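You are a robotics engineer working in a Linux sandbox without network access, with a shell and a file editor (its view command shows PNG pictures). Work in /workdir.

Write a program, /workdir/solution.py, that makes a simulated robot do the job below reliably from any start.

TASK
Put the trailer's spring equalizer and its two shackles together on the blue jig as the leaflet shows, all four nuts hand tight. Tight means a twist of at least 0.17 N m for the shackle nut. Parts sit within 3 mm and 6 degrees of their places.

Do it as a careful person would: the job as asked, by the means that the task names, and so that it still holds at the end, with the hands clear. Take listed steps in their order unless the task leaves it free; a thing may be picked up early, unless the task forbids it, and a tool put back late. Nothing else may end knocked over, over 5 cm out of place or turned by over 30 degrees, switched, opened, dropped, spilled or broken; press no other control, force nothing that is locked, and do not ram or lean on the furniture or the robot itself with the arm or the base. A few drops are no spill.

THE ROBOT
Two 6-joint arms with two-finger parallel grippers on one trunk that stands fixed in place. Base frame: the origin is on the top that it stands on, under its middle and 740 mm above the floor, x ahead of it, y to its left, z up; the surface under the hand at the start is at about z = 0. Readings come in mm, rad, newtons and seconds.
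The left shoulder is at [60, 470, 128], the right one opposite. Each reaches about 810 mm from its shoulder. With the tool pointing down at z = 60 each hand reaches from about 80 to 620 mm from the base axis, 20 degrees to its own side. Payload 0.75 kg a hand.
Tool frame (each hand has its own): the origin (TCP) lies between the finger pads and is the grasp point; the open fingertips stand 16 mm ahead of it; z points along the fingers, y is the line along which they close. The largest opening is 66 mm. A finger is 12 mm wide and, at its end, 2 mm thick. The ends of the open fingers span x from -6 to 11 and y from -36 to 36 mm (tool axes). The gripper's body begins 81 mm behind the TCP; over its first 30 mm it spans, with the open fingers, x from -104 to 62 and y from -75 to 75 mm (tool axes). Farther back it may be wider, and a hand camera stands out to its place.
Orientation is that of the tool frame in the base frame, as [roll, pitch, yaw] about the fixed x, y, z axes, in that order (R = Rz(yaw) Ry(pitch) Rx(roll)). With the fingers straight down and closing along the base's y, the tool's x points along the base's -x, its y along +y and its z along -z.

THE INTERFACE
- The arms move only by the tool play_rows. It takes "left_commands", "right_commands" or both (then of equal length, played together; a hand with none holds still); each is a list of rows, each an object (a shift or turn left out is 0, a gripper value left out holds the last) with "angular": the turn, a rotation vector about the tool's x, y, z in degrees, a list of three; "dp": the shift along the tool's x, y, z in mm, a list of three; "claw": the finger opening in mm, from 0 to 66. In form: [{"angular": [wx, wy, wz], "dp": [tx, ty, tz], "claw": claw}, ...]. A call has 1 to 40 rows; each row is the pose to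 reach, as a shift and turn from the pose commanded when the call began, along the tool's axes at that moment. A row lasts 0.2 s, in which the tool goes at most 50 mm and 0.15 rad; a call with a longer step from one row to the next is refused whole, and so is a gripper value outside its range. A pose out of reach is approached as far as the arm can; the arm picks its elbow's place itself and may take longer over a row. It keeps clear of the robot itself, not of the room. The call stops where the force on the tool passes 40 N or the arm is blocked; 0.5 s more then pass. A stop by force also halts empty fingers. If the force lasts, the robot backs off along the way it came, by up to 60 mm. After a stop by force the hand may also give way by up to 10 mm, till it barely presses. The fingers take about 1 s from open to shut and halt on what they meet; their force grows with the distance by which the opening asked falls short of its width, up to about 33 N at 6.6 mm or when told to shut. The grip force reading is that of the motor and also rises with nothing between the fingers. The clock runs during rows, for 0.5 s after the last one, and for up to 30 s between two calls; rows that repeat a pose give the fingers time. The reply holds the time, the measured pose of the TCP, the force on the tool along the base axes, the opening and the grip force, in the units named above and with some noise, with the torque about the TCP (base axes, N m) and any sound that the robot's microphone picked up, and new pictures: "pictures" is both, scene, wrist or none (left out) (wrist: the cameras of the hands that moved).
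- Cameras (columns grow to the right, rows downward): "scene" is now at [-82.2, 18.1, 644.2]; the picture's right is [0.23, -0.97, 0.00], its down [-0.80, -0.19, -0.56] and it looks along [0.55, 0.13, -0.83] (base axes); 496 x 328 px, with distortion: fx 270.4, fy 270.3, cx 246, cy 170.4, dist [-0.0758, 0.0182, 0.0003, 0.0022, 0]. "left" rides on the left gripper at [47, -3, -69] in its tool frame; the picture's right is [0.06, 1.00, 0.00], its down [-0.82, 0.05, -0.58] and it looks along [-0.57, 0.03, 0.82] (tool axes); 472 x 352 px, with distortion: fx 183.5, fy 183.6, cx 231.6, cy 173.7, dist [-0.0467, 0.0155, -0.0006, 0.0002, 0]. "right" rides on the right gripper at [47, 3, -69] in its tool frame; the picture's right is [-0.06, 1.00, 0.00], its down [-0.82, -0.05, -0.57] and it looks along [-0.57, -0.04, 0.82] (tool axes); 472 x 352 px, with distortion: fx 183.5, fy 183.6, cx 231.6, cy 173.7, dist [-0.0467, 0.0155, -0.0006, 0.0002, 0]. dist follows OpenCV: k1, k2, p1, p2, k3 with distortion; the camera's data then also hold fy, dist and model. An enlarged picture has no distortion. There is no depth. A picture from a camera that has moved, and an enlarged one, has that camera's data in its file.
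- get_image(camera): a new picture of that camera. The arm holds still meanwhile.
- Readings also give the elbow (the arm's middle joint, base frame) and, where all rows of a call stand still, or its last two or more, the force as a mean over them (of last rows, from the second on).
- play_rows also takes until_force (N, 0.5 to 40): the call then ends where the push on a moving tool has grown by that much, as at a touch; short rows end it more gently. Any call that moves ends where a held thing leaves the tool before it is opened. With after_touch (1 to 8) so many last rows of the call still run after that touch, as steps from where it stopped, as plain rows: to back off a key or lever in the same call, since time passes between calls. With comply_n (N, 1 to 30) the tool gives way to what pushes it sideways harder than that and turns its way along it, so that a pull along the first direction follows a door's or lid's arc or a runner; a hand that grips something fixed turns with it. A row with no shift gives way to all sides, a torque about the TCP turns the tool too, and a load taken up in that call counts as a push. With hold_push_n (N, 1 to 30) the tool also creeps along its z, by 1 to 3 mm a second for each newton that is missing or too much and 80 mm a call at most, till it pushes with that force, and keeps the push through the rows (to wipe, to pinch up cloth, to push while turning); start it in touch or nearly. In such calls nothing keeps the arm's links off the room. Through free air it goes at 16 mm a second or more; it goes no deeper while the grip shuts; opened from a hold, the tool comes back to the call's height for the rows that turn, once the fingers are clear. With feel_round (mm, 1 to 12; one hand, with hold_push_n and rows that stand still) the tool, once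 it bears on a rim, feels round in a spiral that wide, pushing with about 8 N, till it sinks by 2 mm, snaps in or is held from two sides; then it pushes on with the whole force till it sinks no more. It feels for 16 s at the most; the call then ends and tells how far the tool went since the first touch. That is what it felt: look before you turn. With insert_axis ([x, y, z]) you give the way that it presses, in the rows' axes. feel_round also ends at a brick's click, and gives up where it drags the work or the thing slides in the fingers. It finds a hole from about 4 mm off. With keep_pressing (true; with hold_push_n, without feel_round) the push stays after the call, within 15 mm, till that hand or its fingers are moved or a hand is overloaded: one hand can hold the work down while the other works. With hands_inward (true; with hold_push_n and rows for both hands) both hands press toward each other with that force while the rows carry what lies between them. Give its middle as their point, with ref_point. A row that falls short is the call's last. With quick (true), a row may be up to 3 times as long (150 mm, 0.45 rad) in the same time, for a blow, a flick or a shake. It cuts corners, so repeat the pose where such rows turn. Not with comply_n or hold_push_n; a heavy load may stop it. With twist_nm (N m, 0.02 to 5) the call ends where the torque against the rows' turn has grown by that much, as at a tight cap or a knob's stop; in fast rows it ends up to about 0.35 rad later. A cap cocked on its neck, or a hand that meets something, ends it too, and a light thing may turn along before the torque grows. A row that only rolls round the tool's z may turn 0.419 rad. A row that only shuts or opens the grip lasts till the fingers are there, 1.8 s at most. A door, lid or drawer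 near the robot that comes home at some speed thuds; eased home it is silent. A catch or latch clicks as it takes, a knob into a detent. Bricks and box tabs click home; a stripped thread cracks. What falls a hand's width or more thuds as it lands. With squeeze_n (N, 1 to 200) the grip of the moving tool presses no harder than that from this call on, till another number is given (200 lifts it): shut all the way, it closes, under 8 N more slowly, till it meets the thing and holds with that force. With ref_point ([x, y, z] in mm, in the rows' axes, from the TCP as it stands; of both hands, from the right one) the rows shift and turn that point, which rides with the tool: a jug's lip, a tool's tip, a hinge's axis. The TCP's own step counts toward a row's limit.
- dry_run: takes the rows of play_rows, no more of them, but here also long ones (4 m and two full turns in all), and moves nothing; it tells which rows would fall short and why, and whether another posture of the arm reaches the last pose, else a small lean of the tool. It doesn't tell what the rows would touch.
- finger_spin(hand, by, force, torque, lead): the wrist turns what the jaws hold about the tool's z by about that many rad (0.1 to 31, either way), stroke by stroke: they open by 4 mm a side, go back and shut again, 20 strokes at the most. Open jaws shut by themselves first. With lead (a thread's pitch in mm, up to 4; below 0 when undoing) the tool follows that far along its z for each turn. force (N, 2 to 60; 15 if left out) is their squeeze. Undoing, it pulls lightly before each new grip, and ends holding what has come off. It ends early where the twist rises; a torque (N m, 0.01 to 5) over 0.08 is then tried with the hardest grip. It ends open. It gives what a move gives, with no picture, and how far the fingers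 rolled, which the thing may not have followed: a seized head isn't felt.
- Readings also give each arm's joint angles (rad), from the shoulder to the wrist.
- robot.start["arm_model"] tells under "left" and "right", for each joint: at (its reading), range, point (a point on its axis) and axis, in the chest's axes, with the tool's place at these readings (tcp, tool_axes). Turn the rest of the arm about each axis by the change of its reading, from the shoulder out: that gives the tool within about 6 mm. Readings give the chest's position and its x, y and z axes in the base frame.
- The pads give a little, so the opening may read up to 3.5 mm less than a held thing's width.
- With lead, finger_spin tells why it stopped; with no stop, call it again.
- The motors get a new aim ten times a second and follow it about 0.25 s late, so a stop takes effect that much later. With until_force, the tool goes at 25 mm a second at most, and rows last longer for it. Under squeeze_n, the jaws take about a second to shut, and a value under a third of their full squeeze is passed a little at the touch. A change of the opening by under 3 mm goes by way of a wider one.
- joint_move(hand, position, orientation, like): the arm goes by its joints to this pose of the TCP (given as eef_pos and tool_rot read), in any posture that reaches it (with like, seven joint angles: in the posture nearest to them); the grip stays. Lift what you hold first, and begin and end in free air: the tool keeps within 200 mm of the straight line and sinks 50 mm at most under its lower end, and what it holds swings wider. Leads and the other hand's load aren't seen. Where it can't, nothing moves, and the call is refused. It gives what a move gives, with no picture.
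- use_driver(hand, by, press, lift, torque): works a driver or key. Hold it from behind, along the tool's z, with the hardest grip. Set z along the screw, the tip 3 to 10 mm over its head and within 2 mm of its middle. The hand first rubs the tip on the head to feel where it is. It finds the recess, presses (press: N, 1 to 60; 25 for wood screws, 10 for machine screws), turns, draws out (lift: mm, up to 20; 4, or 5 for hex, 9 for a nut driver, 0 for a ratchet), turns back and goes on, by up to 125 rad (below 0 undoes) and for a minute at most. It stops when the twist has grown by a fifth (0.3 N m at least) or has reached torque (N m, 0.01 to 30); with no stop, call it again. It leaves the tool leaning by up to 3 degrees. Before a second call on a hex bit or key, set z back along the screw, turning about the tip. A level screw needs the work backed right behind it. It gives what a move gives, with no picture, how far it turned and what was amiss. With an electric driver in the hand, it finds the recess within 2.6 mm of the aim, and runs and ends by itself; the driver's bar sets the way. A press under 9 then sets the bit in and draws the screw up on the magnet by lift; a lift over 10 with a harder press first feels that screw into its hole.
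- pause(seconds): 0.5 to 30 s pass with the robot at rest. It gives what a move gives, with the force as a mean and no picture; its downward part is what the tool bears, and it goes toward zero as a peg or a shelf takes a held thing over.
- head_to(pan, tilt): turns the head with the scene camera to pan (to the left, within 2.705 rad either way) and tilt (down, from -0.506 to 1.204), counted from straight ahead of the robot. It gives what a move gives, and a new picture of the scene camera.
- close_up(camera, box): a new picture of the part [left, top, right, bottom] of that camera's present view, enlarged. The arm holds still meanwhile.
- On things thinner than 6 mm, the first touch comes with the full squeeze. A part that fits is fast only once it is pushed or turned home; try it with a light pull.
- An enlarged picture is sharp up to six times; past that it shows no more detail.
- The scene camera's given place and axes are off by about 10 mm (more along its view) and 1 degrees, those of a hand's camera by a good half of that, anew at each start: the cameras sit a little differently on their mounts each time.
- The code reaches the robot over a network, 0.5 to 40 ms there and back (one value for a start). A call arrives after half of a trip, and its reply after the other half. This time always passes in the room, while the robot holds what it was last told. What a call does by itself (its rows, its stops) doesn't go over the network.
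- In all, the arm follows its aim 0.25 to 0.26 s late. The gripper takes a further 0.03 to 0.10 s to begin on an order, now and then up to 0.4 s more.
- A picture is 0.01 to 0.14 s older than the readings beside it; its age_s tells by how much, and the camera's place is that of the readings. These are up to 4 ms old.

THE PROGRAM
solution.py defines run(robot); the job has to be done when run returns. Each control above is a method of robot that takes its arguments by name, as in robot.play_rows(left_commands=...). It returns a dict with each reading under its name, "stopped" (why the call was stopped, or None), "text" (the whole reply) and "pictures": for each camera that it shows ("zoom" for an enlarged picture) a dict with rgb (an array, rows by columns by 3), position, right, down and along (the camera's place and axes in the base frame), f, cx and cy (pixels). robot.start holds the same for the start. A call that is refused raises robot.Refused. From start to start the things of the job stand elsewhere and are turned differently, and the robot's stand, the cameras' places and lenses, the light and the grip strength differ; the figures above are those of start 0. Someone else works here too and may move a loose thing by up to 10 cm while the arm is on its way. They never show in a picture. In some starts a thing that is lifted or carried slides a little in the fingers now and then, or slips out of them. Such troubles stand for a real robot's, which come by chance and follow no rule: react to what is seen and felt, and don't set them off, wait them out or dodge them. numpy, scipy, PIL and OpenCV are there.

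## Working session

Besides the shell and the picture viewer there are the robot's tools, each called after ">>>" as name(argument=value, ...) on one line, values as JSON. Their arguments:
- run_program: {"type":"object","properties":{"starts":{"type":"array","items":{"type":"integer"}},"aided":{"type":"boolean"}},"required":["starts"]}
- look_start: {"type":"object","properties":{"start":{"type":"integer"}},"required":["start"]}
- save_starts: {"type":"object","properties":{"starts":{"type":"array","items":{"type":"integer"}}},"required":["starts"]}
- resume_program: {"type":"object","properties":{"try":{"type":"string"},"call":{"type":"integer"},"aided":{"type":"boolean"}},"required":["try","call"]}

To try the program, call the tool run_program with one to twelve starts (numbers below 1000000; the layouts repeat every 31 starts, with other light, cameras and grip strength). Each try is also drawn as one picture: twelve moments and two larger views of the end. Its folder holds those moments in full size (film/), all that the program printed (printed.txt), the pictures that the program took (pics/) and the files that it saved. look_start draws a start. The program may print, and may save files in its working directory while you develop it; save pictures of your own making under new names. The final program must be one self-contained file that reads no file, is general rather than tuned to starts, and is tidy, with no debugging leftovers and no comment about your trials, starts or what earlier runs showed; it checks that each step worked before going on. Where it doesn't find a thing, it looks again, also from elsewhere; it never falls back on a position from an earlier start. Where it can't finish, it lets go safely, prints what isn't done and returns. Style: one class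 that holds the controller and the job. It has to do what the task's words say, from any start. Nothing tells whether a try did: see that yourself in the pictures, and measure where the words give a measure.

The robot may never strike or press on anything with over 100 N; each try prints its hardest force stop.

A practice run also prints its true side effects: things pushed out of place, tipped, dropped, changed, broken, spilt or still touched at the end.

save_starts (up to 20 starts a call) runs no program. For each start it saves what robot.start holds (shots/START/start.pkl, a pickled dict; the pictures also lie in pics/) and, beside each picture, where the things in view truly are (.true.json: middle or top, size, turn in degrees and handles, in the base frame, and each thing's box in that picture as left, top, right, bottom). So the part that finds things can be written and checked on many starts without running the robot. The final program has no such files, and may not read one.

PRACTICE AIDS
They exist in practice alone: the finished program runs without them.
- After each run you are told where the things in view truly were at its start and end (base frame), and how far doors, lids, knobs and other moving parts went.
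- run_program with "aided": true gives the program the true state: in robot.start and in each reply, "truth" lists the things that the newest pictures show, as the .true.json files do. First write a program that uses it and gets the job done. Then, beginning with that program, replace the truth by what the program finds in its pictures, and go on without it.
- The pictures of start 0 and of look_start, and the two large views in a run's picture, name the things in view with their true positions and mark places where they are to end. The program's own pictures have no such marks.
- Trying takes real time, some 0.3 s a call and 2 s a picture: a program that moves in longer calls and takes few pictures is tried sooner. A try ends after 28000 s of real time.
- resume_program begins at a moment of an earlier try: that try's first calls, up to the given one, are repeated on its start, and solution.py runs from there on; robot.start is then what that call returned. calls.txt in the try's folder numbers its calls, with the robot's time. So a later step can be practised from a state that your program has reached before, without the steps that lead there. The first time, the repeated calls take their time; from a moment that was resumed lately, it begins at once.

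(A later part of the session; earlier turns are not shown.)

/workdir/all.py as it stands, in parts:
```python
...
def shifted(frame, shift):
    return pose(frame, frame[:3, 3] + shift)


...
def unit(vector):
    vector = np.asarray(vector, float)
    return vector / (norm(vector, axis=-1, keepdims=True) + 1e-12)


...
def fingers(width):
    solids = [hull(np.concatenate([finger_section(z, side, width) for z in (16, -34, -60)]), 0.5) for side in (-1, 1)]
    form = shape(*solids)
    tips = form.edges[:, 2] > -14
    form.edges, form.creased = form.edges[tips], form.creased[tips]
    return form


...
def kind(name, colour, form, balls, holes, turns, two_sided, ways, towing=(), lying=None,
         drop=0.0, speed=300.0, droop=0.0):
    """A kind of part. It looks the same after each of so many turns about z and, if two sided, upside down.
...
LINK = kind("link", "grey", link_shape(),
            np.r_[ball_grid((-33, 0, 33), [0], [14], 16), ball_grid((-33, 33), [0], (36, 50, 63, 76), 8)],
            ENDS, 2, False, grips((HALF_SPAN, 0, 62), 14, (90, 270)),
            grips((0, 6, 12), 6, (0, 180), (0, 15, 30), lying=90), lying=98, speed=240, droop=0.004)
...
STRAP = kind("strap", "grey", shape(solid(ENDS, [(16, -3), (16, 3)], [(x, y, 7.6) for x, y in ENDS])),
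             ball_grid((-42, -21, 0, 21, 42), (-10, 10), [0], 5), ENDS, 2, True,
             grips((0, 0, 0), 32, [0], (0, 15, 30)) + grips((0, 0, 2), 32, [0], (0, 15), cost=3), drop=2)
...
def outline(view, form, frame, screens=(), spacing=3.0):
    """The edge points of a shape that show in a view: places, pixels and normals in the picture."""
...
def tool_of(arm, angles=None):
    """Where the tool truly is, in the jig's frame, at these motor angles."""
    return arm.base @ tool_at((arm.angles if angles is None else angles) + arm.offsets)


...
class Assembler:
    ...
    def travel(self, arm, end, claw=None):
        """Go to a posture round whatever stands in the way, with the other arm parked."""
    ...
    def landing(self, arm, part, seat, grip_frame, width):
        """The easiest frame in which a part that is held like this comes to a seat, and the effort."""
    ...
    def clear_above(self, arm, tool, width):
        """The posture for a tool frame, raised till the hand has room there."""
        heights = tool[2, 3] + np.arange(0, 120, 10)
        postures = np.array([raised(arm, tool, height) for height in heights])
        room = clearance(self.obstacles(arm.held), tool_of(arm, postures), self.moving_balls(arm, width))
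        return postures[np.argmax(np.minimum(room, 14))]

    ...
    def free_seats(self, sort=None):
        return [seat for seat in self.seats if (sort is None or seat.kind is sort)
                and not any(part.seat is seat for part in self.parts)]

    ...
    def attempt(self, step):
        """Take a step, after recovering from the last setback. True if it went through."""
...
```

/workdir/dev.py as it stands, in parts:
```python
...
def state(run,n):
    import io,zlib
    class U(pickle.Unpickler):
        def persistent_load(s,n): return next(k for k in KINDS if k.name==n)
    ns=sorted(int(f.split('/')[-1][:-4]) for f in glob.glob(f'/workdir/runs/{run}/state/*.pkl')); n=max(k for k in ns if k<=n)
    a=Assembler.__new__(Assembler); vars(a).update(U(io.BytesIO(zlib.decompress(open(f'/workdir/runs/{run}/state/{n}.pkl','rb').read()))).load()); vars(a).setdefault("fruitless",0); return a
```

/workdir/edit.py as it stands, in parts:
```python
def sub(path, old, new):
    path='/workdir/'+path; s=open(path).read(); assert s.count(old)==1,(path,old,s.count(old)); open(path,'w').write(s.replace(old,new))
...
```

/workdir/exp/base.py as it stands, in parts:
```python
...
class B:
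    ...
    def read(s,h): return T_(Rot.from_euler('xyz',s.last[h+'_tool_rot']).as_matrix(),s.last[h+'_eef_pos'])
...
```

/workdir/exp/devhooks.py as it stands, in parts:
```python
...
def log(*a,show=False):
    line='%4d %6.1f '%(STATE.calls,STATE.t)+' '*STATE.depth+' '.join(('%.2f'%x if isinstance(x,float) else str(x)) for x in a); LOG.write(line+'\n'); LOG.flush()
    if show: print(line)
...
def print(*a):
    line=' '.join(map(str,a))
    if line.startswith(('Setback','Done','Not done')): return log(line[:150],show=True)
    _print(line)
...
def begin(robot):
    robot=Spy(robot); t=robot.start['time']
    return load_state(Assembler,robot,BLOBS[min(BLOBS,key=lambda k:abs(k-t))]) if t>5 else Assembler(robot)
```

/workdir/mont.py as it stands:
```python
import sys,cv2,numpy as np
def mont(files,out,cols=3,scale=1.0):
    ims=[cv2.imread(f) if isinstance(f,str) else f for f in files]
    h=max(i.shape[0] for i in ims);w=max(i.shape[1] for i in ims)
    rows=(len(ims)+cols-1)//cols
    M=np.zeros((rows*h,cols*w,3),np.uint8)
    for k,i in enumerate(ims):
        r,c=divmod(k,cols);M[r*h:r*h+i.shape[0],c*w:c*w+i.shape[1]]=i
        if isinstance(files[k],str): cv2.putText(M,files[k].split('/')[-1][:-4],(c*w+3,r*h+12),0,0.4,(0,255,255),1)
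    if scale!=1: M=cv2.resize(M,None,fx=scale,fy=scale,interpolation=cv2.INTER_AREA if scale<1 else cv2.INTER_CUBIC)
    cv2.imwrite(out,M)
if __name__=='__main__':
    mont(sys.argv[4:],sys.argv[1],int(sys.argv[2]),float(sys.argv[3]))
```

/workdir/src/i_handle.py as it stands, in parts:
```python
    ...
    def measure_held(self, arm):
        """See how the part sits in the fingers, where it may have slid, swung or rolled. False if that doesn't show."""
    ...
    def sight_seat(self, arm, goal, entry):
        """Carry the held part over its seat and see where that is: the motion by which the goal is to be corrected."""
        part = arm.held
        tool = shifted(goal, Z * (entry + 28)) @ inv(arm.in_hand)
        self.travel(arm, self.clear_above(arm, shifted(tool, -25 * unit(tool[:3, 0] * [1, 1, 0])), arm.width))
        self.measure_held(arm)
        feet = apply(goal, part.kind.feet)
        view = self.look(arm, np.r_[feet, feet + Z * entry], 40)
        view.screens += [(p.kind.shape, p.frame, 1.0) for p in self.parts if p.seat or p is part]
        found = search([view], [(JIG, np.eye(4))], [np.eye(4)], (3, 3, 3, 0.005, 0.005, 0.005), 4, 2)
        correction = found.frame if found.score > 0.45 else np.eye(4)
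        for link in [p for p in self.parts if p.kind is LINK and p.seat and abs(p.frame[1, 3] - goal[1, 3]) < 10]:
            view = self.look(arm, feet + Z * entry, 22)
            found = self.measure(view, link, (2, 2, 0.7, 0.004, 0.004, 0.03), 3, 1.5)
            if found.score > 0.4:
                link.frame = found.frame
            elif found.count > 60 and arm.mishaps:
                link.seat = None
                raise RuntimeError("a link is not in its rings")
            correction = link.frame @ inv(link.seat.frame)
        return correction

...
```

```bash
cd /workdir; W=170 ./lg 040_start12 275 290 "." | head -30; echo; W=150 ./lg 040_start12 330 560 "PLAN|HELD|settle|sight_seat|SEAT|Setback|slip_over" | head -90
```

```text
 275 462.3 lower calls 1 -> r [-162.1 -22.6 47.6] w 52.00 F [-1.3 -2.6 3.7] sag [0 19 6 1 2 -1]
 277 464.3 grip calls 2 -> r [-161.6 -22.8 47.5] w 42.20 F [2.5 5.6 -0.3] sag [0 19 6 1 2 -1]
 279 466.4 fit#72 measure_held<w 0.76 161 [-0.3 -0.3 1.8 1.3 -1.0 1.8]
 279 466.4 HELD [-151.2 -23.5 72.4] tilt 0.75 in [6.5 9.5 28.6] w 42.20 None
 279 466.4 STATE held
 281 476.4 travel calls 2 -> r [20.1 23.7 162.1] w 42.20 F [2.2 1.7 -6.9] sag [-1 41 7 -1 2 -1]
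 282 476.4 fit#73 measure_held<w 0.82 163 [-0.2 -0.2 -0.0 -0.5 -0.0 0.2]
 282 476.4 HELD [30.4 24.4 145.3] tilt 1.05 in [6.2 9.5 28.5] w 42.20 None
 283 476.4 fit#74 sight_seat<put_on 0.88 76 [0.0 0.3 -1.2 0.0 -0.0 0.1]
 284 478.2 ! play_rows stopped in row 5 (right hand): the force on the tool passed its limit at 40 N (the readings are from after the stop); the commanded pose is now the
 284 478.2 Setback: the right arm did not get there (stopped in row 5 (right hand): the force on the tool passed its limit at 40 N (the readings are from after t
 284 478.2 STATE advance
 285 479.8 ! pause None ['stops so far: 1, the hardest at 40 N']
 286 481.4 ! play_rows None ['stops so far: 1, the hardest at 40 N']
 286 481.4 straight calls 1 -> r [19.5 17.2 179.7] w 41.80 F [-5.7 -6.7 -13.4] sag [-1 41 7 -1 2 -1]
 287 482.2 ! joint_move None ['stops so far: 1, the hardest at 40 N']
 287 482.2 STATE held
 288 484.0 ! play_rows None ['stops so far: 1, the hardest at 40 N']
 288 484.0 travel calls 1 -> r [17.7 23.5 162.5] w 41.80 F [2.9 4.8 -7.0] sag [0 43 8 -1 2 0]
 289 484.0 fit#75 measure_held<w 0.83 167 [-0.1 -0.0 -0.1 -0.4 -2.7 0.0]
 289 484.0 HELD [28.1 24.9 146.0] tilt 2.07 in [5.3 9.6 28.4] w 41.80 None
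 290 484.0 fit#76 sight_seat<put_on 0.89 83 [-0.3 0.4 -1.1 0.0 -0.0 0.1]

 331 534.6 HELD [1.3 73.0 132.8] tilt 0.27 in [3.5 -0.3 12.2] w 30.90 None
 332 534.6 fit#85 sight_seat<put_on 0.61 25 [0.9 0.8 2.1 0.0 0.0 -0.0]
 333 534.6 fit#86 measure<sight_seat 0.97 7 [-0.0 1.4 0.0 -0.0 0.0 -0.6]
 335 540.7 settle calls 1 -> 0.56 r [-24.9 74.2 114.8] w 30.90 F [-8.5 -19.7 -7.7] sag [1 19 11 1 -1 1]
 339 544.0 HELD [-24.4 75.1 105.7] tilt 0.17 in [3.5 -0.3 12.1] w 30.90 None
 340 545.8 settle calls 0 -> 0.10 r [-24.7 74.4 106.2] w 30.90 F [-4.9 -11.0 -5.5] sag [1 22 11 1 -1 1]
 344 548.9 HELD [-24.3 74.8 105.7] tilt 0.10 in [3.5 -0.3 12.1] w 30.90 None
 348 554.4 settle calls 3 -> 0.77 r [-22.7 73.9 113.9] w 30.90 F [1.5 2.9 -1.7] sag [1 33 10 3 -1 -1]
 350 556.1 HELD [-23.3 73.6 100.4] tilt 1.05 in [3.5 -0.3 12.2] w 30.90 None
 350 556.1 slip_over calls 17 -> True r [-23.4 73.9 100.5] w 30.90 F [-10.0 -20.4 -6.0] sag [1 33 10 3 -1 -1]
 359 571.1 SEAT strap True True [0.1 0.6 1.6] [1.7 0.5 0.5] None
 359 571.1 PLAN strap right [55.8 -175.6 22.0] -> [-23.0 -73.0 81.0] tilt 0.00 cost 2.25
 362 579.2 settle calls 0 -> 1.31 r [53.2 -175.6 39.4] w 53.70 F [1.5 0.8 -0.3] sag [0 21 7 2 1 1]
 364 581.7 settle calls 1 -> 0.85 r [54.3 -175.8 26.2] w 53.70 F [0.7 0.9 -0.5] sag [0 20 8 1 0 2]
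 369 586.8 HELD [53.1 -176.6 58.3] tilt 0.59 in [4.5 -0.3 12.0] w 30.90 None
 371 591.9 HELD [2.1 -72.5 132.2] tilt 0.60 in [4.5 -0.3 12.1] w 30.90 None
 372 591.9 fit#94 sight_seat<put_on 0.99 51 [-1.3 -0.6 0.3 0.0 -0.0 0.1]
 373 591.9 fit#95 measure<sight_seat 0.99 14 [0.0 -0.7 0.0 0.0 0.0 0.0]
 375 596.3 settle calls 1 -> 0.65 r [-18.0 -73.3 113.1] w 30.90 F [2.2 4.4 0.0] sag [1 24 7 1 2 2]
 379 599.3 HELD [-18.9 -72.8 105.2] tilt 0.45 in [4.5 -0.3 12.0] w 30.90 None
 383 604.8 settle calls 3 -> 0.78 r [-18.1 -73.5 112.5] w 30.90 F [2.7 3.5 -0.4] sag [1 24 7 2 2 1]
 387 607.9 HELD [-18.5 -72.8 105.1] tilt 0.40 in [4.5 -0.3 11.9] w 30.90 None
 392 614.3 settle calls 4 -> 0.46 r [-17.0 -72.6 110.8] w 30.90 F [2.0 2.6 -1.7] sag [1 25 7 0 2 -1]
 396 617.4 HELD [-17.6 -72.3 105.0] tilt 0.29 in [4.5 -0.3 11.9] w 30.90 None
 397 619.6 settle calls 0 -> 0.06 r [-18.5 -71.4 112.1] w 30.90 F [2.6 4.2 -1.3] sag [1 24 7 0 1 0]
 401 622.7 HELD [-19.7 -71.2 105.1] tilt 0.41 in [4.5 -0.3 11.9] w 30.90 None
 403 625.7 settle calls 1 -> 0.66 r [-19.9 -72.3 111.2] w 30.90 F [1.0 2.0 -1.2] sag [1 24 8 0 0 -1]
 407 628.7 HELD [-20.4 -72.6 105.1] tilt 0.26 in [4.5 -0.3 11.9] w 30.90 None
 408 630.6 settle calls 0 -> 0.21 r [-18.4 -74.2 111.2] w 30.90 F [3.6 4.6 -1.2] sag [1 24 8 0 0 -1]
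 412 633.6 HELD [-19.8 -74.3 105.1] tilt 0.71 in [4.5 -0.3 11.9] w 30.90 None
 415 637.9 settle calls 2 -> 0.55 r [-16.2 -70.9 112.1] w 30.90 F [-0.3 -0.5 -3.7] sag [1 27 6 0 0 -1]
 419 641.0 HELD [-17.9 -71.0 105.0] tilt 0.67 in [4.5 -0.3 11.9] w 30.90 None
 421 644.2 settle calls 1 -> 0.53 r [-20.0 -70.7 112.4] w 30.90 F [1.4 5.0 -1.5] sag [1 26 7 0 0 0]
 425 647.2 HELD [-20.9 -71.0 104.9] tilt 0.44 in [4.5 -0.3 11.9] w 30.90 None
 426 649.3 settle calls 0 -> 0.34 r [-20.0 -74.7 112.5] w 30.90 F [1.9 4.0 -1.6] sag [1 25 7 0 -1 -1]
 430 652.3 HELD [-21.3 -75.2 105.3] tilt 0.43 in [4.5 -0.3 11.8] w 30.90 None
 432 655.5 settle calls 1 -> 0.35 r [-16.5 -74.8 113.4] w 30.90 F [1.8 2.5 -0.4] sag [1 22 8 0 0 1]
 436 658.5 HELD [-17.4 -75.0 105.1] tilt 0.67 in [4.4 -0.3 11.8] w 30.90 None
 436 658.5 slip_over calls 63 -> False r [-16.4 -74.8 105.0] w 30.90 F [-7.2 -8.5 6.6] sag [1 22 8 0 0 1]
 436 658.5 Setback: the strap does not go on.
 440 667.1 HELD [-47.9 -72.8 132.9] tilt 0.18 in [4.3 -0.3 11.9] w 30.90 None
 441 667.1 fit#107 sight_seat<put_on 0.91 154 [-1.1 0.3 0.4 0.0 -0.1 0.0]
 442 667.1 fit#108 measure<sight_seat 0.99 16 [-0.0 1.2 0.0 -0.0 0.0 -0.1]
 444 670.7 settle calls 1 -> 0.80 r [-19.9 -71.7 112.9] w 30.90 F [2.4 3.2 -1.6] sag [1 23 7 -1 -2 -3]
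 448 673.7 HELD [-19.1 -72.0 105.0] tilt 0.38 in [4.3 -0.3 11.8] w 30.90 None
 451 678.1 settle calls 2 -> 0.70 r [-20.6 -72.8 112.6] w 30.90 F [1.8 1.5 -1.0] sag [1 22 8 -1 1 1]
 455 681.2 HELD [-19.5 -71.9 105.0] tilt 0.11 in [4.3 -0.3 11.8] w 30.90 None
 457 684.4 settle calls 1 -> 0.44 r [-18.4 -72.2 112.1] w 30.90 F [0.8 1.1 -2.1] sag [1 23 7 -3 1 1]
 461 687.4 HELD [-17.2 -71.6 105.0] tilt 0.67 in [4.4 -0.3 11.9] w 30.90 None
 462 689.3 settle calls 0 -> 0.35 r [-20.7 -70.7 110.0] w 30.90 F [-1.3 -1.5 -4.5] sag [1 24 8 -3 0 -1]
 466 692.3 HELD [-19.1 -70.2 105.1] tilt 0.29 in [4.4 -0.3 11.8] w 30.90 None
 467 694.2 settle calls 0 -> 0.53 r [-21.5 -72.1 109.5] w 30.90 F [1.1 0.3 -2.9] sag [0 28 8 -2 0 -2]
 471 697.2 HELD [-20.3 -71.8 104.9] tilt 0.17 in [4.3 -0.3 11.8] w 30.90 None
 472 699.2 settle calls 0 -> 0.75 r [-21.0 -73.8 113.8] w 30.90 F [2.2 3.2 -1.2] sag [0 25 8 -2 1 0]
 476 702.3 HELD [-19.6 -73.0 105.3] tilt 0.56 in [4.3 -0.3 11.8] w 30.90 None
 478 705.7 settle calls 1 -> 0.10 r [-18.6 -70.5 113.2] w 30.90 F [1.0 0.8 -2.4] sag [0 23 8 -2 1 0]
 482 708.7 HELD [-16.8 -69.5 105.0] tilt 0.19 in [4.4 -0.3 11.8] w 30.90 None
 483 710.7 settle calls 0 -> 0.57 r [-22.7 -70.5 111.2] w 30.90 F [-5.8 -7.9 -5.7] sag [1 23 8 -2 1 2]
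 487 713.8 HELD [-21.3 -69.5 104.7] tilt 0.27 in [4.3 -0.3 11.7] w 30.90 None
 488 715.8 settle calls 0 -> 0.24 r [-22.3 -74.0 110.7] w 30.90 F [-3.8 -4.1 -4.9] sag [1 24 8 -2 1 0]
 492 718.8 HELD [-20.5 -73.3 105.0] tilt 0.34 in [4.3 -0.3 11.8] w 30.90 None
 493 720.9 settle calls 0 -> 0.62 r [-18.1 -73.6 112.9] w 30.90 F [0.3 -1.1 -1.0] sag [1 23 8 -2 1 0]
 497 723.9 HELD [-16.8 -73.5 105.0] tilt 0.29 in [4.3 -0.3 11.8] w 30.90 None
 497 723.9 slip_over calls 55 -> False r [-17.6 -73.8 104.8] w 30.90 F [-7.8 -9.3 7.0] sag [1 23 8 -2 1 0]
 497 723.9 Setback: the strap does not go on.
 501 732.9 HELD [-150.3 -74.3 39.7] tilt 0.84 in [3.8 -0.3 15.9] w 30.90 None
 502 734.7 settle calls 0 -> 0.93 r [-150.4 -73.0 20.4] w 30.90 F [-0.2 0.5 -4.0] sag [2 20 8 -4 1 5]
 522 746.9 PLAN strap right [-150.4 -75.0 12.1] -> [-23.0 -73.0 81.0] tilt 0.00 cost 9.36
 525 759.2 settle calls 0 -> 1.35 r [-150.9 -73.7 26.1] w 53.70 F [1.3 0.2 -2.0] sag [1 21 7 -2 1 0]
 528 762.7 settle calls 2 -> 0.86 r [-150.5 -71.8 17.0] w 53.70 F [1.3 3.8 0.3] sag [1 18 7 -2 3 1]
 535 769.5 HELD [-150.2 -74.6 51.1] tilt 0.86 in [5.1 -0.3 13.2] w 30.90 None
 537 774.8 HELD [1.9 -72.4 130.2] tilt 1.18 in [5.1 -0.3 13.2] w 30.90 None
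 538 774.8 fit#126 sight_seat<put_on 0.97 52 [-1.3 -0.3 0.1 0.0 -0.0 0.1]
 539 774.8 fit#127 measure<sight_seat 0.99 14 [0.0 -0.7 0.0 0.0 0.0 0.0]
 544 782.9 settle calls 4 -> 0.77 r [-18.6 -72.0 112.9] w 30.90 F [-4.7 -6.5 -4.9] sag [1 22 9 1 -1 -1]
 548 785.9 HELD [-19.4 -71.9 105.0] tilt 0.67 in [5.2 -0.3 13.1] w 30.90 None
 549 788.0 settle calls 0 -> 0.25 r [-18.1 -72.3 113.7] w 30.90 F [0.6 -0.1 -0.8] sag [1 22 9 1 0 -1]
 553 791.2 HELD [-19.6 -71.7 105.1] tilt 0.37 in [5.2 -0.3 13.1] w 30.90 None
 554 793.2 settle calls 0 -> 0.55 r [-16.6 -72.8 113.1] w 30.90 F [-0.7 -1.0 -2.8] sag [1 20 10 0 -1 -1]
 558 796.3 HELD [-18.2 -72.7 105.1] tilt 0.88 in [5.1 -0.3 13.2] w 30.90 None
 560 799.5 settle calls 1 -> 0.23 r [-17.9 -70.8 114.7] w 30.90 F [3.7 5.3 0.0] sag [1 26 10 -1 0 0]
```

```bash
cd /workdir && W=150 ./lg 040_start26 460 520 "PLAN|HELD|sight_seat|SEAT|Setback|slip_over|check_seat" | head -30
```

```text
 469 682.5 fit#126 measure<check_seat 0.77 63 [1.5 1.1 -0.5 0.3 0.1 -0.0]
 469 682.5 SEAT washer True True [0.8 0.9 -0.2] [1.8 -0.5 0.3] None
 469 682.5 PLAN washer right [-54.5 -220.3 18.5] -> [10.0 -73.0 85.5] tilt 0.00 cost 5.11
 480 700.0 HELD [-52.0 -221.4 58.6] tilt 1.36 in [2.1 -0.3 12.5] w 28.10 None
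 482 704.5 HELD [34.0 -73.3 130.9] tilt 2.14 in [2.7 -0.3 11.3] w 28.10 None
 483 704.5 fit#130 sight_seat<put_on 0.84 130 [-0.1 -0.5 -0.1 -0.0 0.0 -0.0]
 484 704.5 fit#131 measure<sight_seat 0.68 103 [-0.5 -0.0 -0.0 0.0 0.0 -0.0]
 489 711.9 HELD [9.7 -73.8 98.3] tilt 1.34 in [2.3 -0.2 12.1] w 28.10 None
 489 711.9 slip_over calls 5 -> True r [8.5 -73.6 98.5] w 28.10 F [-1.4 -0.8 4.9] sag [0 26 6 1 -2 -1]
 494 717.5 fit#133 measure<check_seat 0.66 93 [0.1 -0.4 2.7 0.5 1.6 0.2]
 494 717.5 SEAT washer True False [-0.2 -0.8 3.5] [0.4 2.7 1.7] None
 496 719.9 fit#134 measure<check_seat 0.73 70 [-0.1 0.2 -0.9 -0.6 -0.0 0.0]
 496 719.9 SEAT washer True True [-0.4 -0.6 -0.1] [0.2 -0.9 1.6] None
 496 719.9 PLAN washer right [-54.3 -165.3 18.5] -> [-56.0 -73.0 85.5] tilt 0.00 cost 5.23
 507 733.0 HELD [-55.0 -165.9 57.5] tilt 1.98 in [4.5 -0.2 9.9] w 28.10 None
 509 737.5 HELD [-30.0 -74.1 129.2] tilt 0.52 in [4.5 -0.1 9.9] w 28.10 None
 510 737.5 fit#138 sight_seat<put_on 0.96 226 [-0.3 -0.7 -0.0 -0.0 -0.0 0.0]
 511 737.5 fit#139 measure<sight_seat 0.66 114 [-0.1 -0.2 -0.0 -0.0 -0.1 0.1]
 514 742.1 HELD [-56.7 -74.3 95.1] tilt 0.48 in [4.3 -0.3 10.4] w 28.10 None
 514 742.1 slip_over calls 3 -> True r [-55.8 -74.0 93.5] w 28.10 F [-1.4 -2.7 4.6] sag [0 19 8 -3 -3 -2]
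 519 747.5 fit#141 measure<check_seat 0.78 74 [-0.3 -0.2 -1.2 0.2 0.1 -0.0]
 519 747.5 SEAT washer True True [-0.8 -1.0 -0.8] [0.4 -1.2 0.2] None
 519 747.5 PLAN nut right [-134.0 -292.1 15.0] -> [-56.0 -73.0 93.0] tilt 0.00 cost 6.03
```

```bash
cd /workdir && W=150 ./lg 040_start12 560 780 "PLAN|HELD|measure<sight|SEAT|Setback|slip_over" | head -48; ./py - <<'E'
import cv2,numpy as np
T=[cv2.resize(cv2.imread('runs/040_start12/fit/%03d.png'%n),(560,418)) for n in (94,95,96,97,108,109)]
cv2.imwrite('/tmp/m.png',np.vstack([np.hstack(T[:3]),np.hstack(T[3:])]))
E
for r in runs/03[3-7]_* runs/040_*; do [ -f $r/log.txt ] && echo $r $(awk '/PLAN/{k=$4} /slip_over/{ if(k=="strap") printf "%s:%s ",$5,$7}' $r/log.txt); done
```

```text
 564 802.5 HELD [-19.9 -70.6 105.0] tilt 0.39 in [5.2 -0.3 13.1] w 30.90 None
 570 808.6 HELD [-21.9 -72.3 103.9] tilt 0.68 in [5.2 -0.3 13.1] w 30.90 None
 576 814.7 HELD [-19.4 -73.8 105.2] tilt 0.72 in [5.1 -0.3 13.1] w 30.90 None
 579 818.3 HELD [-17.3 -70.5 105.2] tilt 0.90 in [4.7 -0.3 9.5] w 30.90 None
 584 823.4 HELD [-22.0 -70.4 104.9] tilt 0.33 in [4.8 -0.3 9.4] w 30.90 None
 588 828.2 HELD [-22.7 -73.6 100.2] tilt 0.93 in [4.8 -0.3 9.5] w 30.90 None
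 588 828.2 slip_over calls 49 -> True r [-21.4 -73.4 97.7] w 30.90 F [-4.1 -5.0 0.3] sag [0 24 10 1 -2 -1]
 601 850.9 SEAT strap True True [1.1 0.5 0.6] [2.3 -0.5 0.4] None
 601 850.9 PLAN washer right [-54.5 -331.0 18.5] -> [10.0 73.0 85.5] tilt 30.00 cost 6.52
 612 868.6 HELD [-58.7 -329.5 58.2] tilt 4.40 in [3.2 -0.3 11.7] w 27.90 None
 614 875.4 HELD [-16.0 72.0 127.9] tilt 2.78 in [3.2 -0.3 11.3] w 27.90 None
 616 875.4 fit#142 measure<sight_seat 0.42 104 [1.3 -0.3 -0.0 -0.0 0.0 -0.1]
 622 882.4 HELD [11.4 72.8 94.0] tilt 3.25 in [3.4 -0.2 11.2] w 27.90 None
 622 882.4 slip_over calls 6 -> True r [11.7 72.6 93.3] w 27.90 F [-8.8 -19.5 -2.4] sag [1 19 9 1 -6 1]
 627 888.0 SEAT washer True True [1.1 0.4 0.4] [1.4 -0.6 0.2] None
 627 888.0 PLAN washer right [-54.4 -275.8 18.5] -> [-56.0 73.0 85.5] tilt 15.00 cost 5.56
 638 908.3 HELD [-55.5 -274.6 59.4] tilt 0.56 in [3.4 -0.3 11.9] w 27.90 None
 640 914.5 HELD [-31.7 74.0 124.5] tilt 1.39 in [3.9 -0.2 11.0] w 27.90 None
 642 914.5 fit#149 measure<sight_seat 0.65 164 [1.5 0.4 0.2 0.0 -0.1 -0.2]
 646 921.3 HELD [-55.4 74.2 93.9] tilt 1.32 in [4.0 -0.3 11.2] w 27.90 None
 646 921.3 slip_over calls 4 -> True r [-54.8 74.5 93.2] w 27.90 F [-6.2 -15.8 -1.1] sag [0 19 10 2 -2 1]
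 652 936.6 Setback: the washer is not on its seat.
 725 1010.8 SEAT washer True True [0.4 1.1 -0.5] [0.6 -1.7 1.8] None
 725 1010.8 PLAN washer right [-54.4 -221.0 18.5] -> [-56.0 -73.0 85.5] tilt 0.00 cost 5.00
 737 1030.3 HELD [-55.9 -219.5 58.4] tilt 1.47 in [3.8 -0.3 11.6] w 27.90 None
 739 1034.0 HELD [-31.0 -73.6 128.9] tilt 0.28 in [3.7 -0.4 11.8] w 27.90 None
 741 1034.0 fit#175 measure<sight_seat 0.61 105 [-2.7 0.5 -0.0 0.0 -0.0 -0.2]
 745 1039.8 HELD [-55.9 -72.8 97.1] tilt 1.42 in [3.9 -0.3 11.6] w 27.90 None
 745 1039.8 slip_over calls 4 -> True r [-55.5 -72.5 96.7] w 27.90 F [-2.9 -4.0 1.3] sag [0 18 9 0 -1 -2]
 750 1045.5 SEAT washer True True [0.4 0.5 -0.1] [0.2 -1.2 0.3] None
 750 1045.5 PLAN washer right [-54.7 -165.7 18.5] -> [10.0 -73.0 85.5] tilt 0.00 cost 5.11
 761 1060.1 HELD [-54.6 -164.6 56.6] tilt 1.13 in [2.8 -0.3 13.2] w 27.90 None
 763 1065.2 HELD [26.8 -55.1 129.7] tilt 1.28 in [3.0 -0.2 12.7] w 27.90 None
 765 1065.2 fit#182 measure<sight_seat 0.67 110 [0.2 -0.9 0.2 0.1 0.0 -0.5]
 769 1072.4 HELD [11.0 -72.7 98.9] tilt 1.79 in [2.4 -0.3 13.7] w 27.90 None
 769 1072.4 slip_over calls 4 -> True r [10.1 -73.2 100.7] w 27.90 F [-6.9 -8.6 2.6] sag [0 20 9 -1 -2 1]
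 774 1078.6 SEAT washer True True [1.0 -0.5 -0.2] [0.2 -1.4 0.6] None
 774 1078.6 PLAN nut left [-184.1 109.9 15.0] -> [10.0 73.0 93.0] tilt 0.00 cost 6.11
runs/033_start32
runs/033_start43
runs/033_start65
runs/033_start67
runs/034_start71 5:True 4:True
runs/034_start96 10:True 26:True
runs/034_start97 5:True 4:True
runs/034_start98 4:True 4:True
runs/035_start63 5:True 3:True
runs/035_start64 5:True 3:True
runs/035_start73 3:True 3:True
runs/035_start75 5:True 4:True
runs/036_start68 5:True 28:True
runs/036_start69 4:True 3:True
runs/036_start70 4:True 5:True
runs/036_start74 6:True 4:True
runs/037_start16 3:True 5:True
runs/037_start17 7:True 4:True
runs/037_start18 5:True 4:True
runs/037_start99 3:True 5:True
runs/040_start12 17:True 63:False 55:False 49:True
runs/040_start14 4:True 3:True
runs/040_start26 5:True 6:True
runs/040_start9 5:True 28:True
```

View /tmp/m.png

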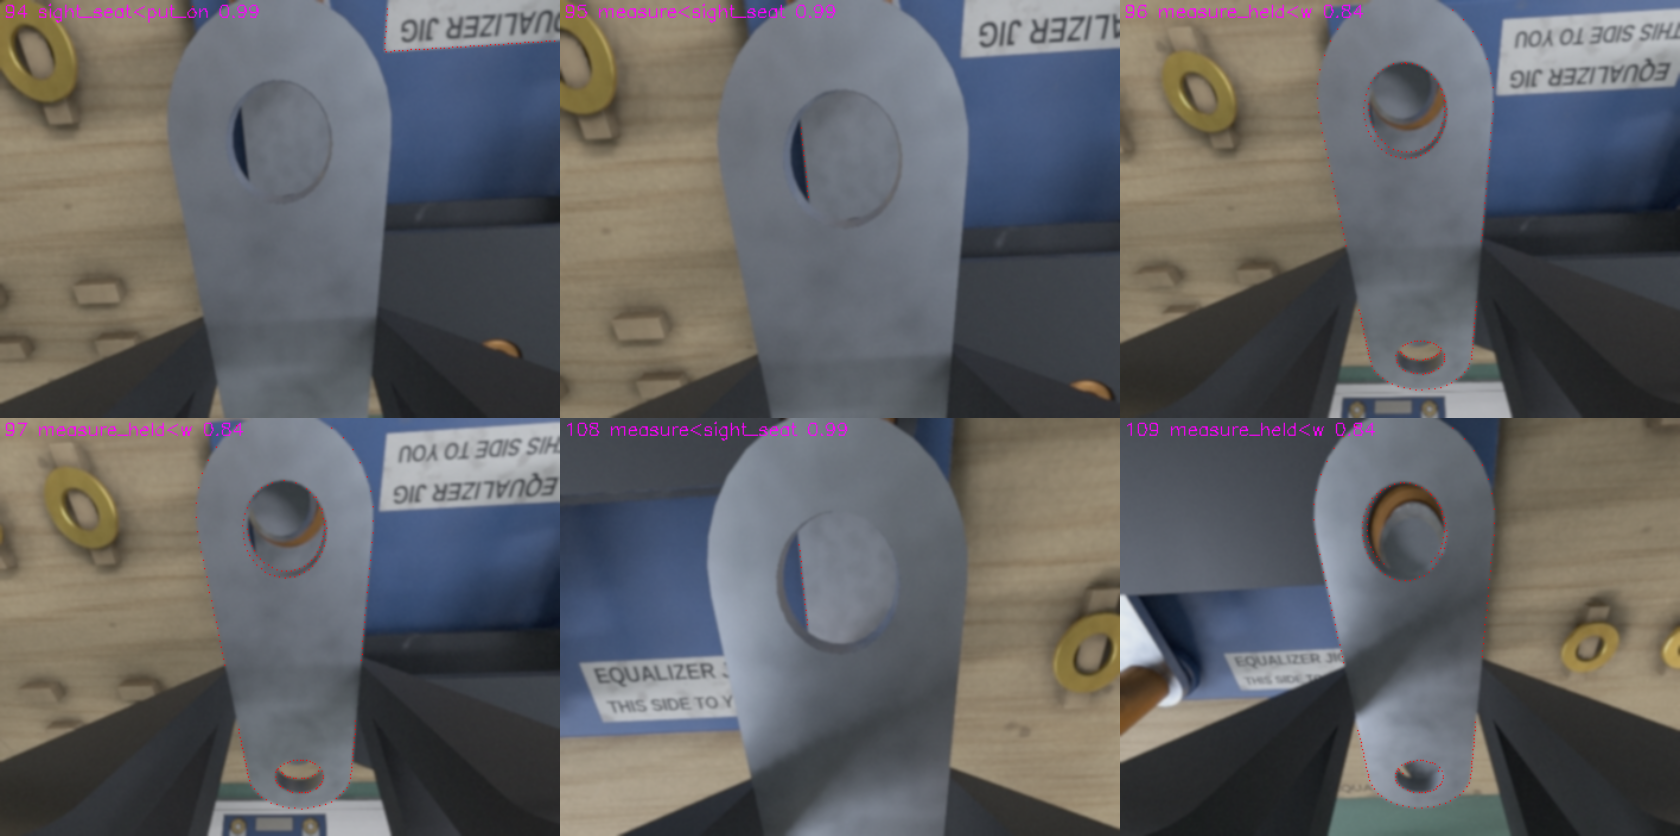

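```bash
cd /workdir && cat > /tmp/t.py <<'E'
from dev import *
import re
for run in ('040_start12','040_start9','040_start14','037_start18'):
  L=open(f'runs/{run}/log.txt').read().split('\n'); k=None; ns=[]
  for l in L:
    if 'PLAN' in l: k=l.split()[3]
    if 'STATE held' in l and k=='strap': ns.append(int(l.split()[0]))
  for n in ns[:2]:
    a=state(run,n); arm=[x for x in a.arms if x.held][0]; part=arm.held; seat=a.free_seats(STRAP)[0]
    goal,_=a.landing(arm,part,seat,inv(arm.in_hand),arm.width)
    tool=shifted(goal,Z*(seat.entry+28))@inv(arm.in_hand); o=[]
    link=[p for p in a.parts if p.kind is LINK and abs(p.frame[1,3]-goal[1,3])<10][0]
    for back,aside in ((25,0),(25,32),(25,40),(40,35)):
        q=a.clear_above(arm,shifted(tool,-back*unit(tool[:3,0]*[1,1,0])+aside*np.sign(arm.base[1,3])*Y),arm.width); t=tool_of(arm,q)
        v=Record(frame=t@arm.mount,f=400,centre=np.array([500,380]),size=np.array([1000,760]))
        S=[(fingers(31),t,1.),(STRAP.shape,t@arm.in_hand,.5)]+[(p.kind.shape,p.frame,.5) for p in a.parts if p is not link and p is not part]
        P,px,nn=outline(v,LINK.shape,link.frame,S); top=P[:,2]>75
        o.append('%d tips %d/%d z%d'%(len(P),(top&(P[:,0]>-23)).sum(),(top&(P[:,0]<-23)).sum(),t[2,3]))
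    print(run,n,arm.name,' | '.join(o))
E
./py /tmp/t.py
```

```text
040_start12 329 right 3 tips 0/0 z145 | 119 tips 94/0 z145 | 150 tips 120/0 z145 | 127 tips 113/0 z145
040_start12 369 right 14 tips 0/0 z145 | 119 tips 54/34 z145 | 144 tips 76/35 z145 | 145 tips 115/0 z145
040_start9 315 right 12 tips 0/0 z146 | 113 tips 81/0 z146 | 131 tips 112/0 z146 | 115 tips 107/0 z146
040_start9 340 right 12 tips 0/0 z143 | 89 tips 33/0 z143 | 78 tips 45/0 z143 | 134 tips 105/0 z143
040_start14 319 right 86 tips 33/14 z144 | 99 tips 50/0 z144 | 133 tips 83/0 z144 | 110 tips 90/0 z144
040_start14 343 right 109 tips 0/78 z143 | 241 tips 42/108 z143 | 239 tips 62/116 z143 | 191 tips 97/12 z143
037_start18 253 right 168 tips 0/111 z144 | 274 tips 25/118 z144 | 286 tips 34/123 z144 | 337 tips 79/126 z144
037_start18 277 right 238 tips 0/109 z145 | 262 tips 17/115 z145 | 281 tips 31/118 z145 | 333 tips 78/123 z145
```

```bash
cd /workdir && cat > /tmp/e.py <<'E'
from edit import *
sub('src/i_handle.py','''        self.travel(arm, self.clear_above(arm, shifted(tool, -25 * unit(tool[:3, 0] * [1, 1, 0])), arm.width))
        self.measure_held(arm)
        feet''','''        back, aside = (40, 35) if part.kind is STRAP else (25, 0)  # so that the part does not hide the bolts
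        lookout = shifted(tool, aside * np.sign(arm.base[1, 3]) * Y - back * unit(tool[:3, 0] * [1, 1, 0]))
        self.travel(arm, self.clear_above(arm, lookout, arm.width))
        self.measure_held(arm)
        feet''')
E
PYTHONPATH=. python3 /tmp/e.py; cat > exp/strap.py <<'E'
def run(robot):
    a=begin(robot)
    for _ in range(4):
        if a.free_seats(STRAP): a.attempt(a.advance)
E
grep -n "STATE" runs/040_start12/log.txt | awk -F: '{print $2}' | awk '$1>300 && $1<375'
```

```text
 304  504.1 STATE advance
 329  527.1 STATE held
 359  571.1 STATE advance
 369  586.8 STATE held
```

```bash
cd /workdir && python3 build.py exp/strap.py 040_start12:304
```

```text
(no output)
```

>>> resume_program(try="040_start12", call=304)

```text
start 12: the program ran to its end; ended at 586 s after 64 calls; force stops 1, the hardest at 40 N; side effects: none; picture: runs/041_start12/film.png
truly, at the start (base frame, mm): black equalizer middle [484.0, 307.0, 31.0], turned -13.0 degrees; two bolt shackle link middle [245.0, 190.0, 51.0], turned 64.0 degrees; shackle strap middle [410.0, -210.0, 22.0], turned -90.0 degrees; two bolt shackle link middle [94.0, 212.0, 42.0], turned 108.0 degrees; shackle strap middle [410.0, -275.0, 22.0], turned -90.0 degrees; bronze bushing middle [420.0, 183.0, 31.0], turned 10.0 degrees; bronze bushing middle [132.0, 343.0, 11.0], turned 91.0 degrees; bronze bushing middle [187.0, 396.0, 22.0], turned -140.0 degrees; bronze bushing middle [446.0, 101.0, 31.0], turned -44.0 degrees; bronze bushing middle [208.0, -104.0, 31.0], turned 73.0 degrees; shackle washer middle [300.0, -200.0, 19.0], turned -90.0 degrees; shackle washer middle [300.0, -255.0, 19.0], turned -90.0 degrees; shackle washer middle [300.0, -310.0, 19.0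], turned -90.0 degrees; shackle washer middle [300.0, -365.0, 19.0], turned -90.0 degrees; shackle nut middle [171.0, 75.0, 15.0], turned -166.0 degrees; shackle nut middle [244.0, -380.0, 15.0], turned -76.0 degrees
truly, at the end (base frame, mm): black equalizer middle [385.0, -34.0, 56.0], turned -90.0 degrees; two bolt shackle link middle [331.0, 39.0, 61.0], turned 90.0 degrees; shackle strap middle [332.0, -108.0, 81.0], turned -90.0 degrees; two bolt shackle link middle [332.0, -108.0, 61.0], turned 90.0 degrees; shackle strap middle [331.0, 39.0, 81.0], turned -90.0 degrees; bronze bushing middle [365.0, -107.0, 56.0], turned -51.0 degrees; bronze bushing middle [298.0, 39.0, 56.0], turned 128.0 degrees; bronze bushing middle [300.0, -108.0, 56.0], turned -71.0 degrees; shackle washer middle [300.0, -200.0, 19.0], turned -90.0 degrees; shackle washer middle [300.0, -255.0, 19.0], turned -90.0 degrees; shackle washer middle [300.0, -310.0, 19.0], turned -90.0 degrees; shackle washer middle [300.0, -365.0, 19.0], turned -90.0 degrees; shackle nut middle [171.0, 75.0, 15.0], turned -166.0 degrees; shackle nut middle [244.0, -380.0, 15.0], turned -76.0 degrees; shackle nut middle [182.0, -246.0, 15.0], turned -70.0 degrees; shackle nut middle [346.0, -373.0, 15.0], turned -62.0 degrees
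```

```bash
cd /workdir && W=150 ./lg 041_start12 0 100 "PLAN|HELD|sight_seat|SEAT|Setback|slip_over"; N=$(grep "measure<sight" runs/041_start12/log.txt | sed 's/.*fit#\([0-9]*\).*/\1/' | tr '\n' ' '); ./py - $N <<'E'
import cv2,numpy as np,sys
T=[cv2.resize(cv2.imread('runs/041_start12/fit/%03d.png'%int(n)),(700,522)) for n in sys.argv[1:]]
cv2.imwrite('/tmp/m.png',np.hstack(T))
E
python3 build.py; awk 'length>120' solution.py; grep -c "dev hooks" solution.py
```

```text
 16 510.9 PLAN strap right [55.9 -240.6 22.0] -> [-23.0 73.0 81.0] tilt 15.00 cost 3.02
 26 533.1 HELD [53.6 -240.0 61.8] tilt 0.60 in [3.7 -0.3 12.4] w 30.90 None
 28 539.8 HELD [15.8 39.0 130.3] tilt 0.38 in [3.8 -0.3 12.3] w 30.90 None
 29 539.8 fit#5 sight_seat<put_on 0.96 33 [0.4 -0.8 0.0 0.0 -0.0 0.0]
 30 539.8 fit#6 measure<sight_seat 0.69 134 [1.0 0.2 0.3 0.1 0.0 -0.6]
 35 546.7 HELD [-23.2 72.4 96.3] tilt 1.27 in [3.8 -0.3 12.3] w 30.90 None
 35 546.7 slip_over calls 5 -> True r [-23.0 72.7 96.6] w 30.90 F [-6.4 -16.7 -3.4] sag [0 23 7 2 0 2]
 40 553.2 SEAT strap True True [0.2 -0.2 1.1] [0.7 -0.3 0.3] None
 40 553.2 PLAN strap right [55.8 -175.6 22.0] -> [-23.0 -73.0 81.0] tilt 0.00 cost 2.26
 50 567.3 HELD [53.0 -177.6 59.4] tilt 0.49 in [4.2 -0.3 12.2] w 30.90 None
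 52 572.4 HELD [16.9 -106.8 133.7] tilt 0.73 in [4.2 -0.3 12.2] w 30.90 None
 53 572.4 fit#12 sight_seat<put_on 0.74 87 [-1.0 -0.5 0.7 0.0 0.0 0.0]
 54 572.4 fit#13 measure<sight_seat 0.64 138 [-4.4 -0.9 0.2 0.3 -0.0 -0.8]
 58 578.5 HELD [-24.1 -73.9 100.5] tilt 1.19 in [4.2 -0.3 12.2] w 30.90 None
 58 578.5 slip_over calls 4 -> True r [-23.3 -73.6 100.7] w 30.90 F [-1.1 -2.3 2.4] sag [0 22 8 1 0 -2]
 64 585.9 SEAT strap True True [-0.8 -0.6 0.5] [0.5 -0.7 0.4] None
0
```

View /tmp/m.png

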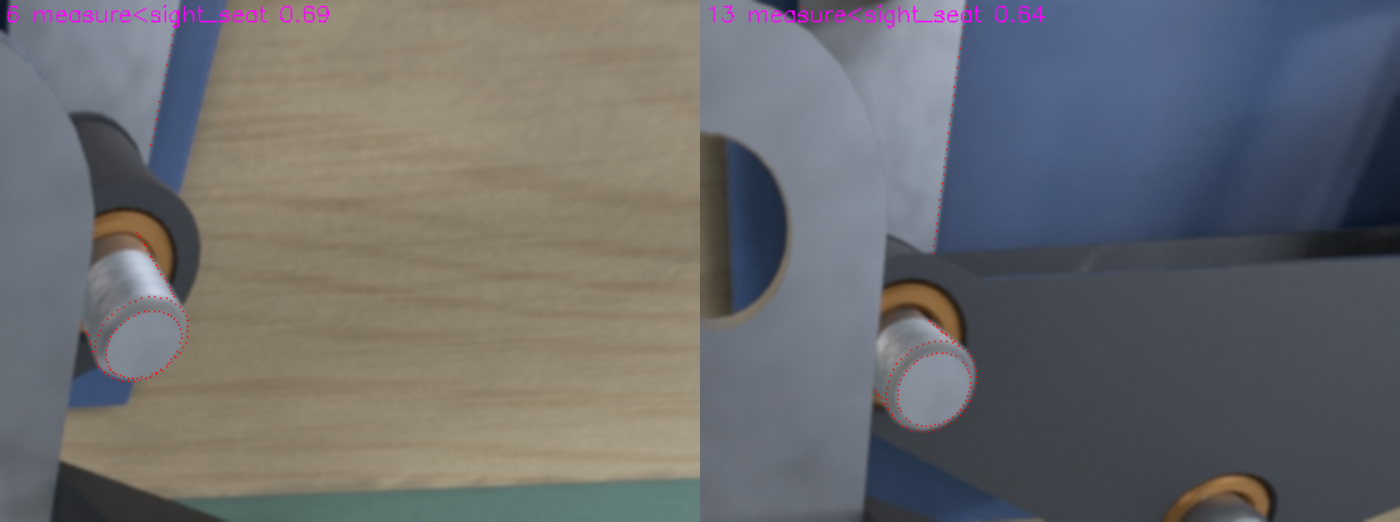

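```bash
cd /workdir && cat > /tmp/e.py <<'E'
from edit import *
sub('src/i_handle.py','(2, 2, 0.7, 0.004, 0.004, 0.03), 3, 1.5)','(2, 2, 0.7, 0.004, 0.004, 0.03), 4, 1.5)')
E
PYTHONPATH=. python3 /tmp/e.py; python3 build.py; awk 'length>120' solution.py; python3 -c "import solution"; rm -rf src_v6; cp -r src src_v6; md5sum solution.py
```

```text
a603e8a4fffa0cb05229650add77e3db  solution.py
```

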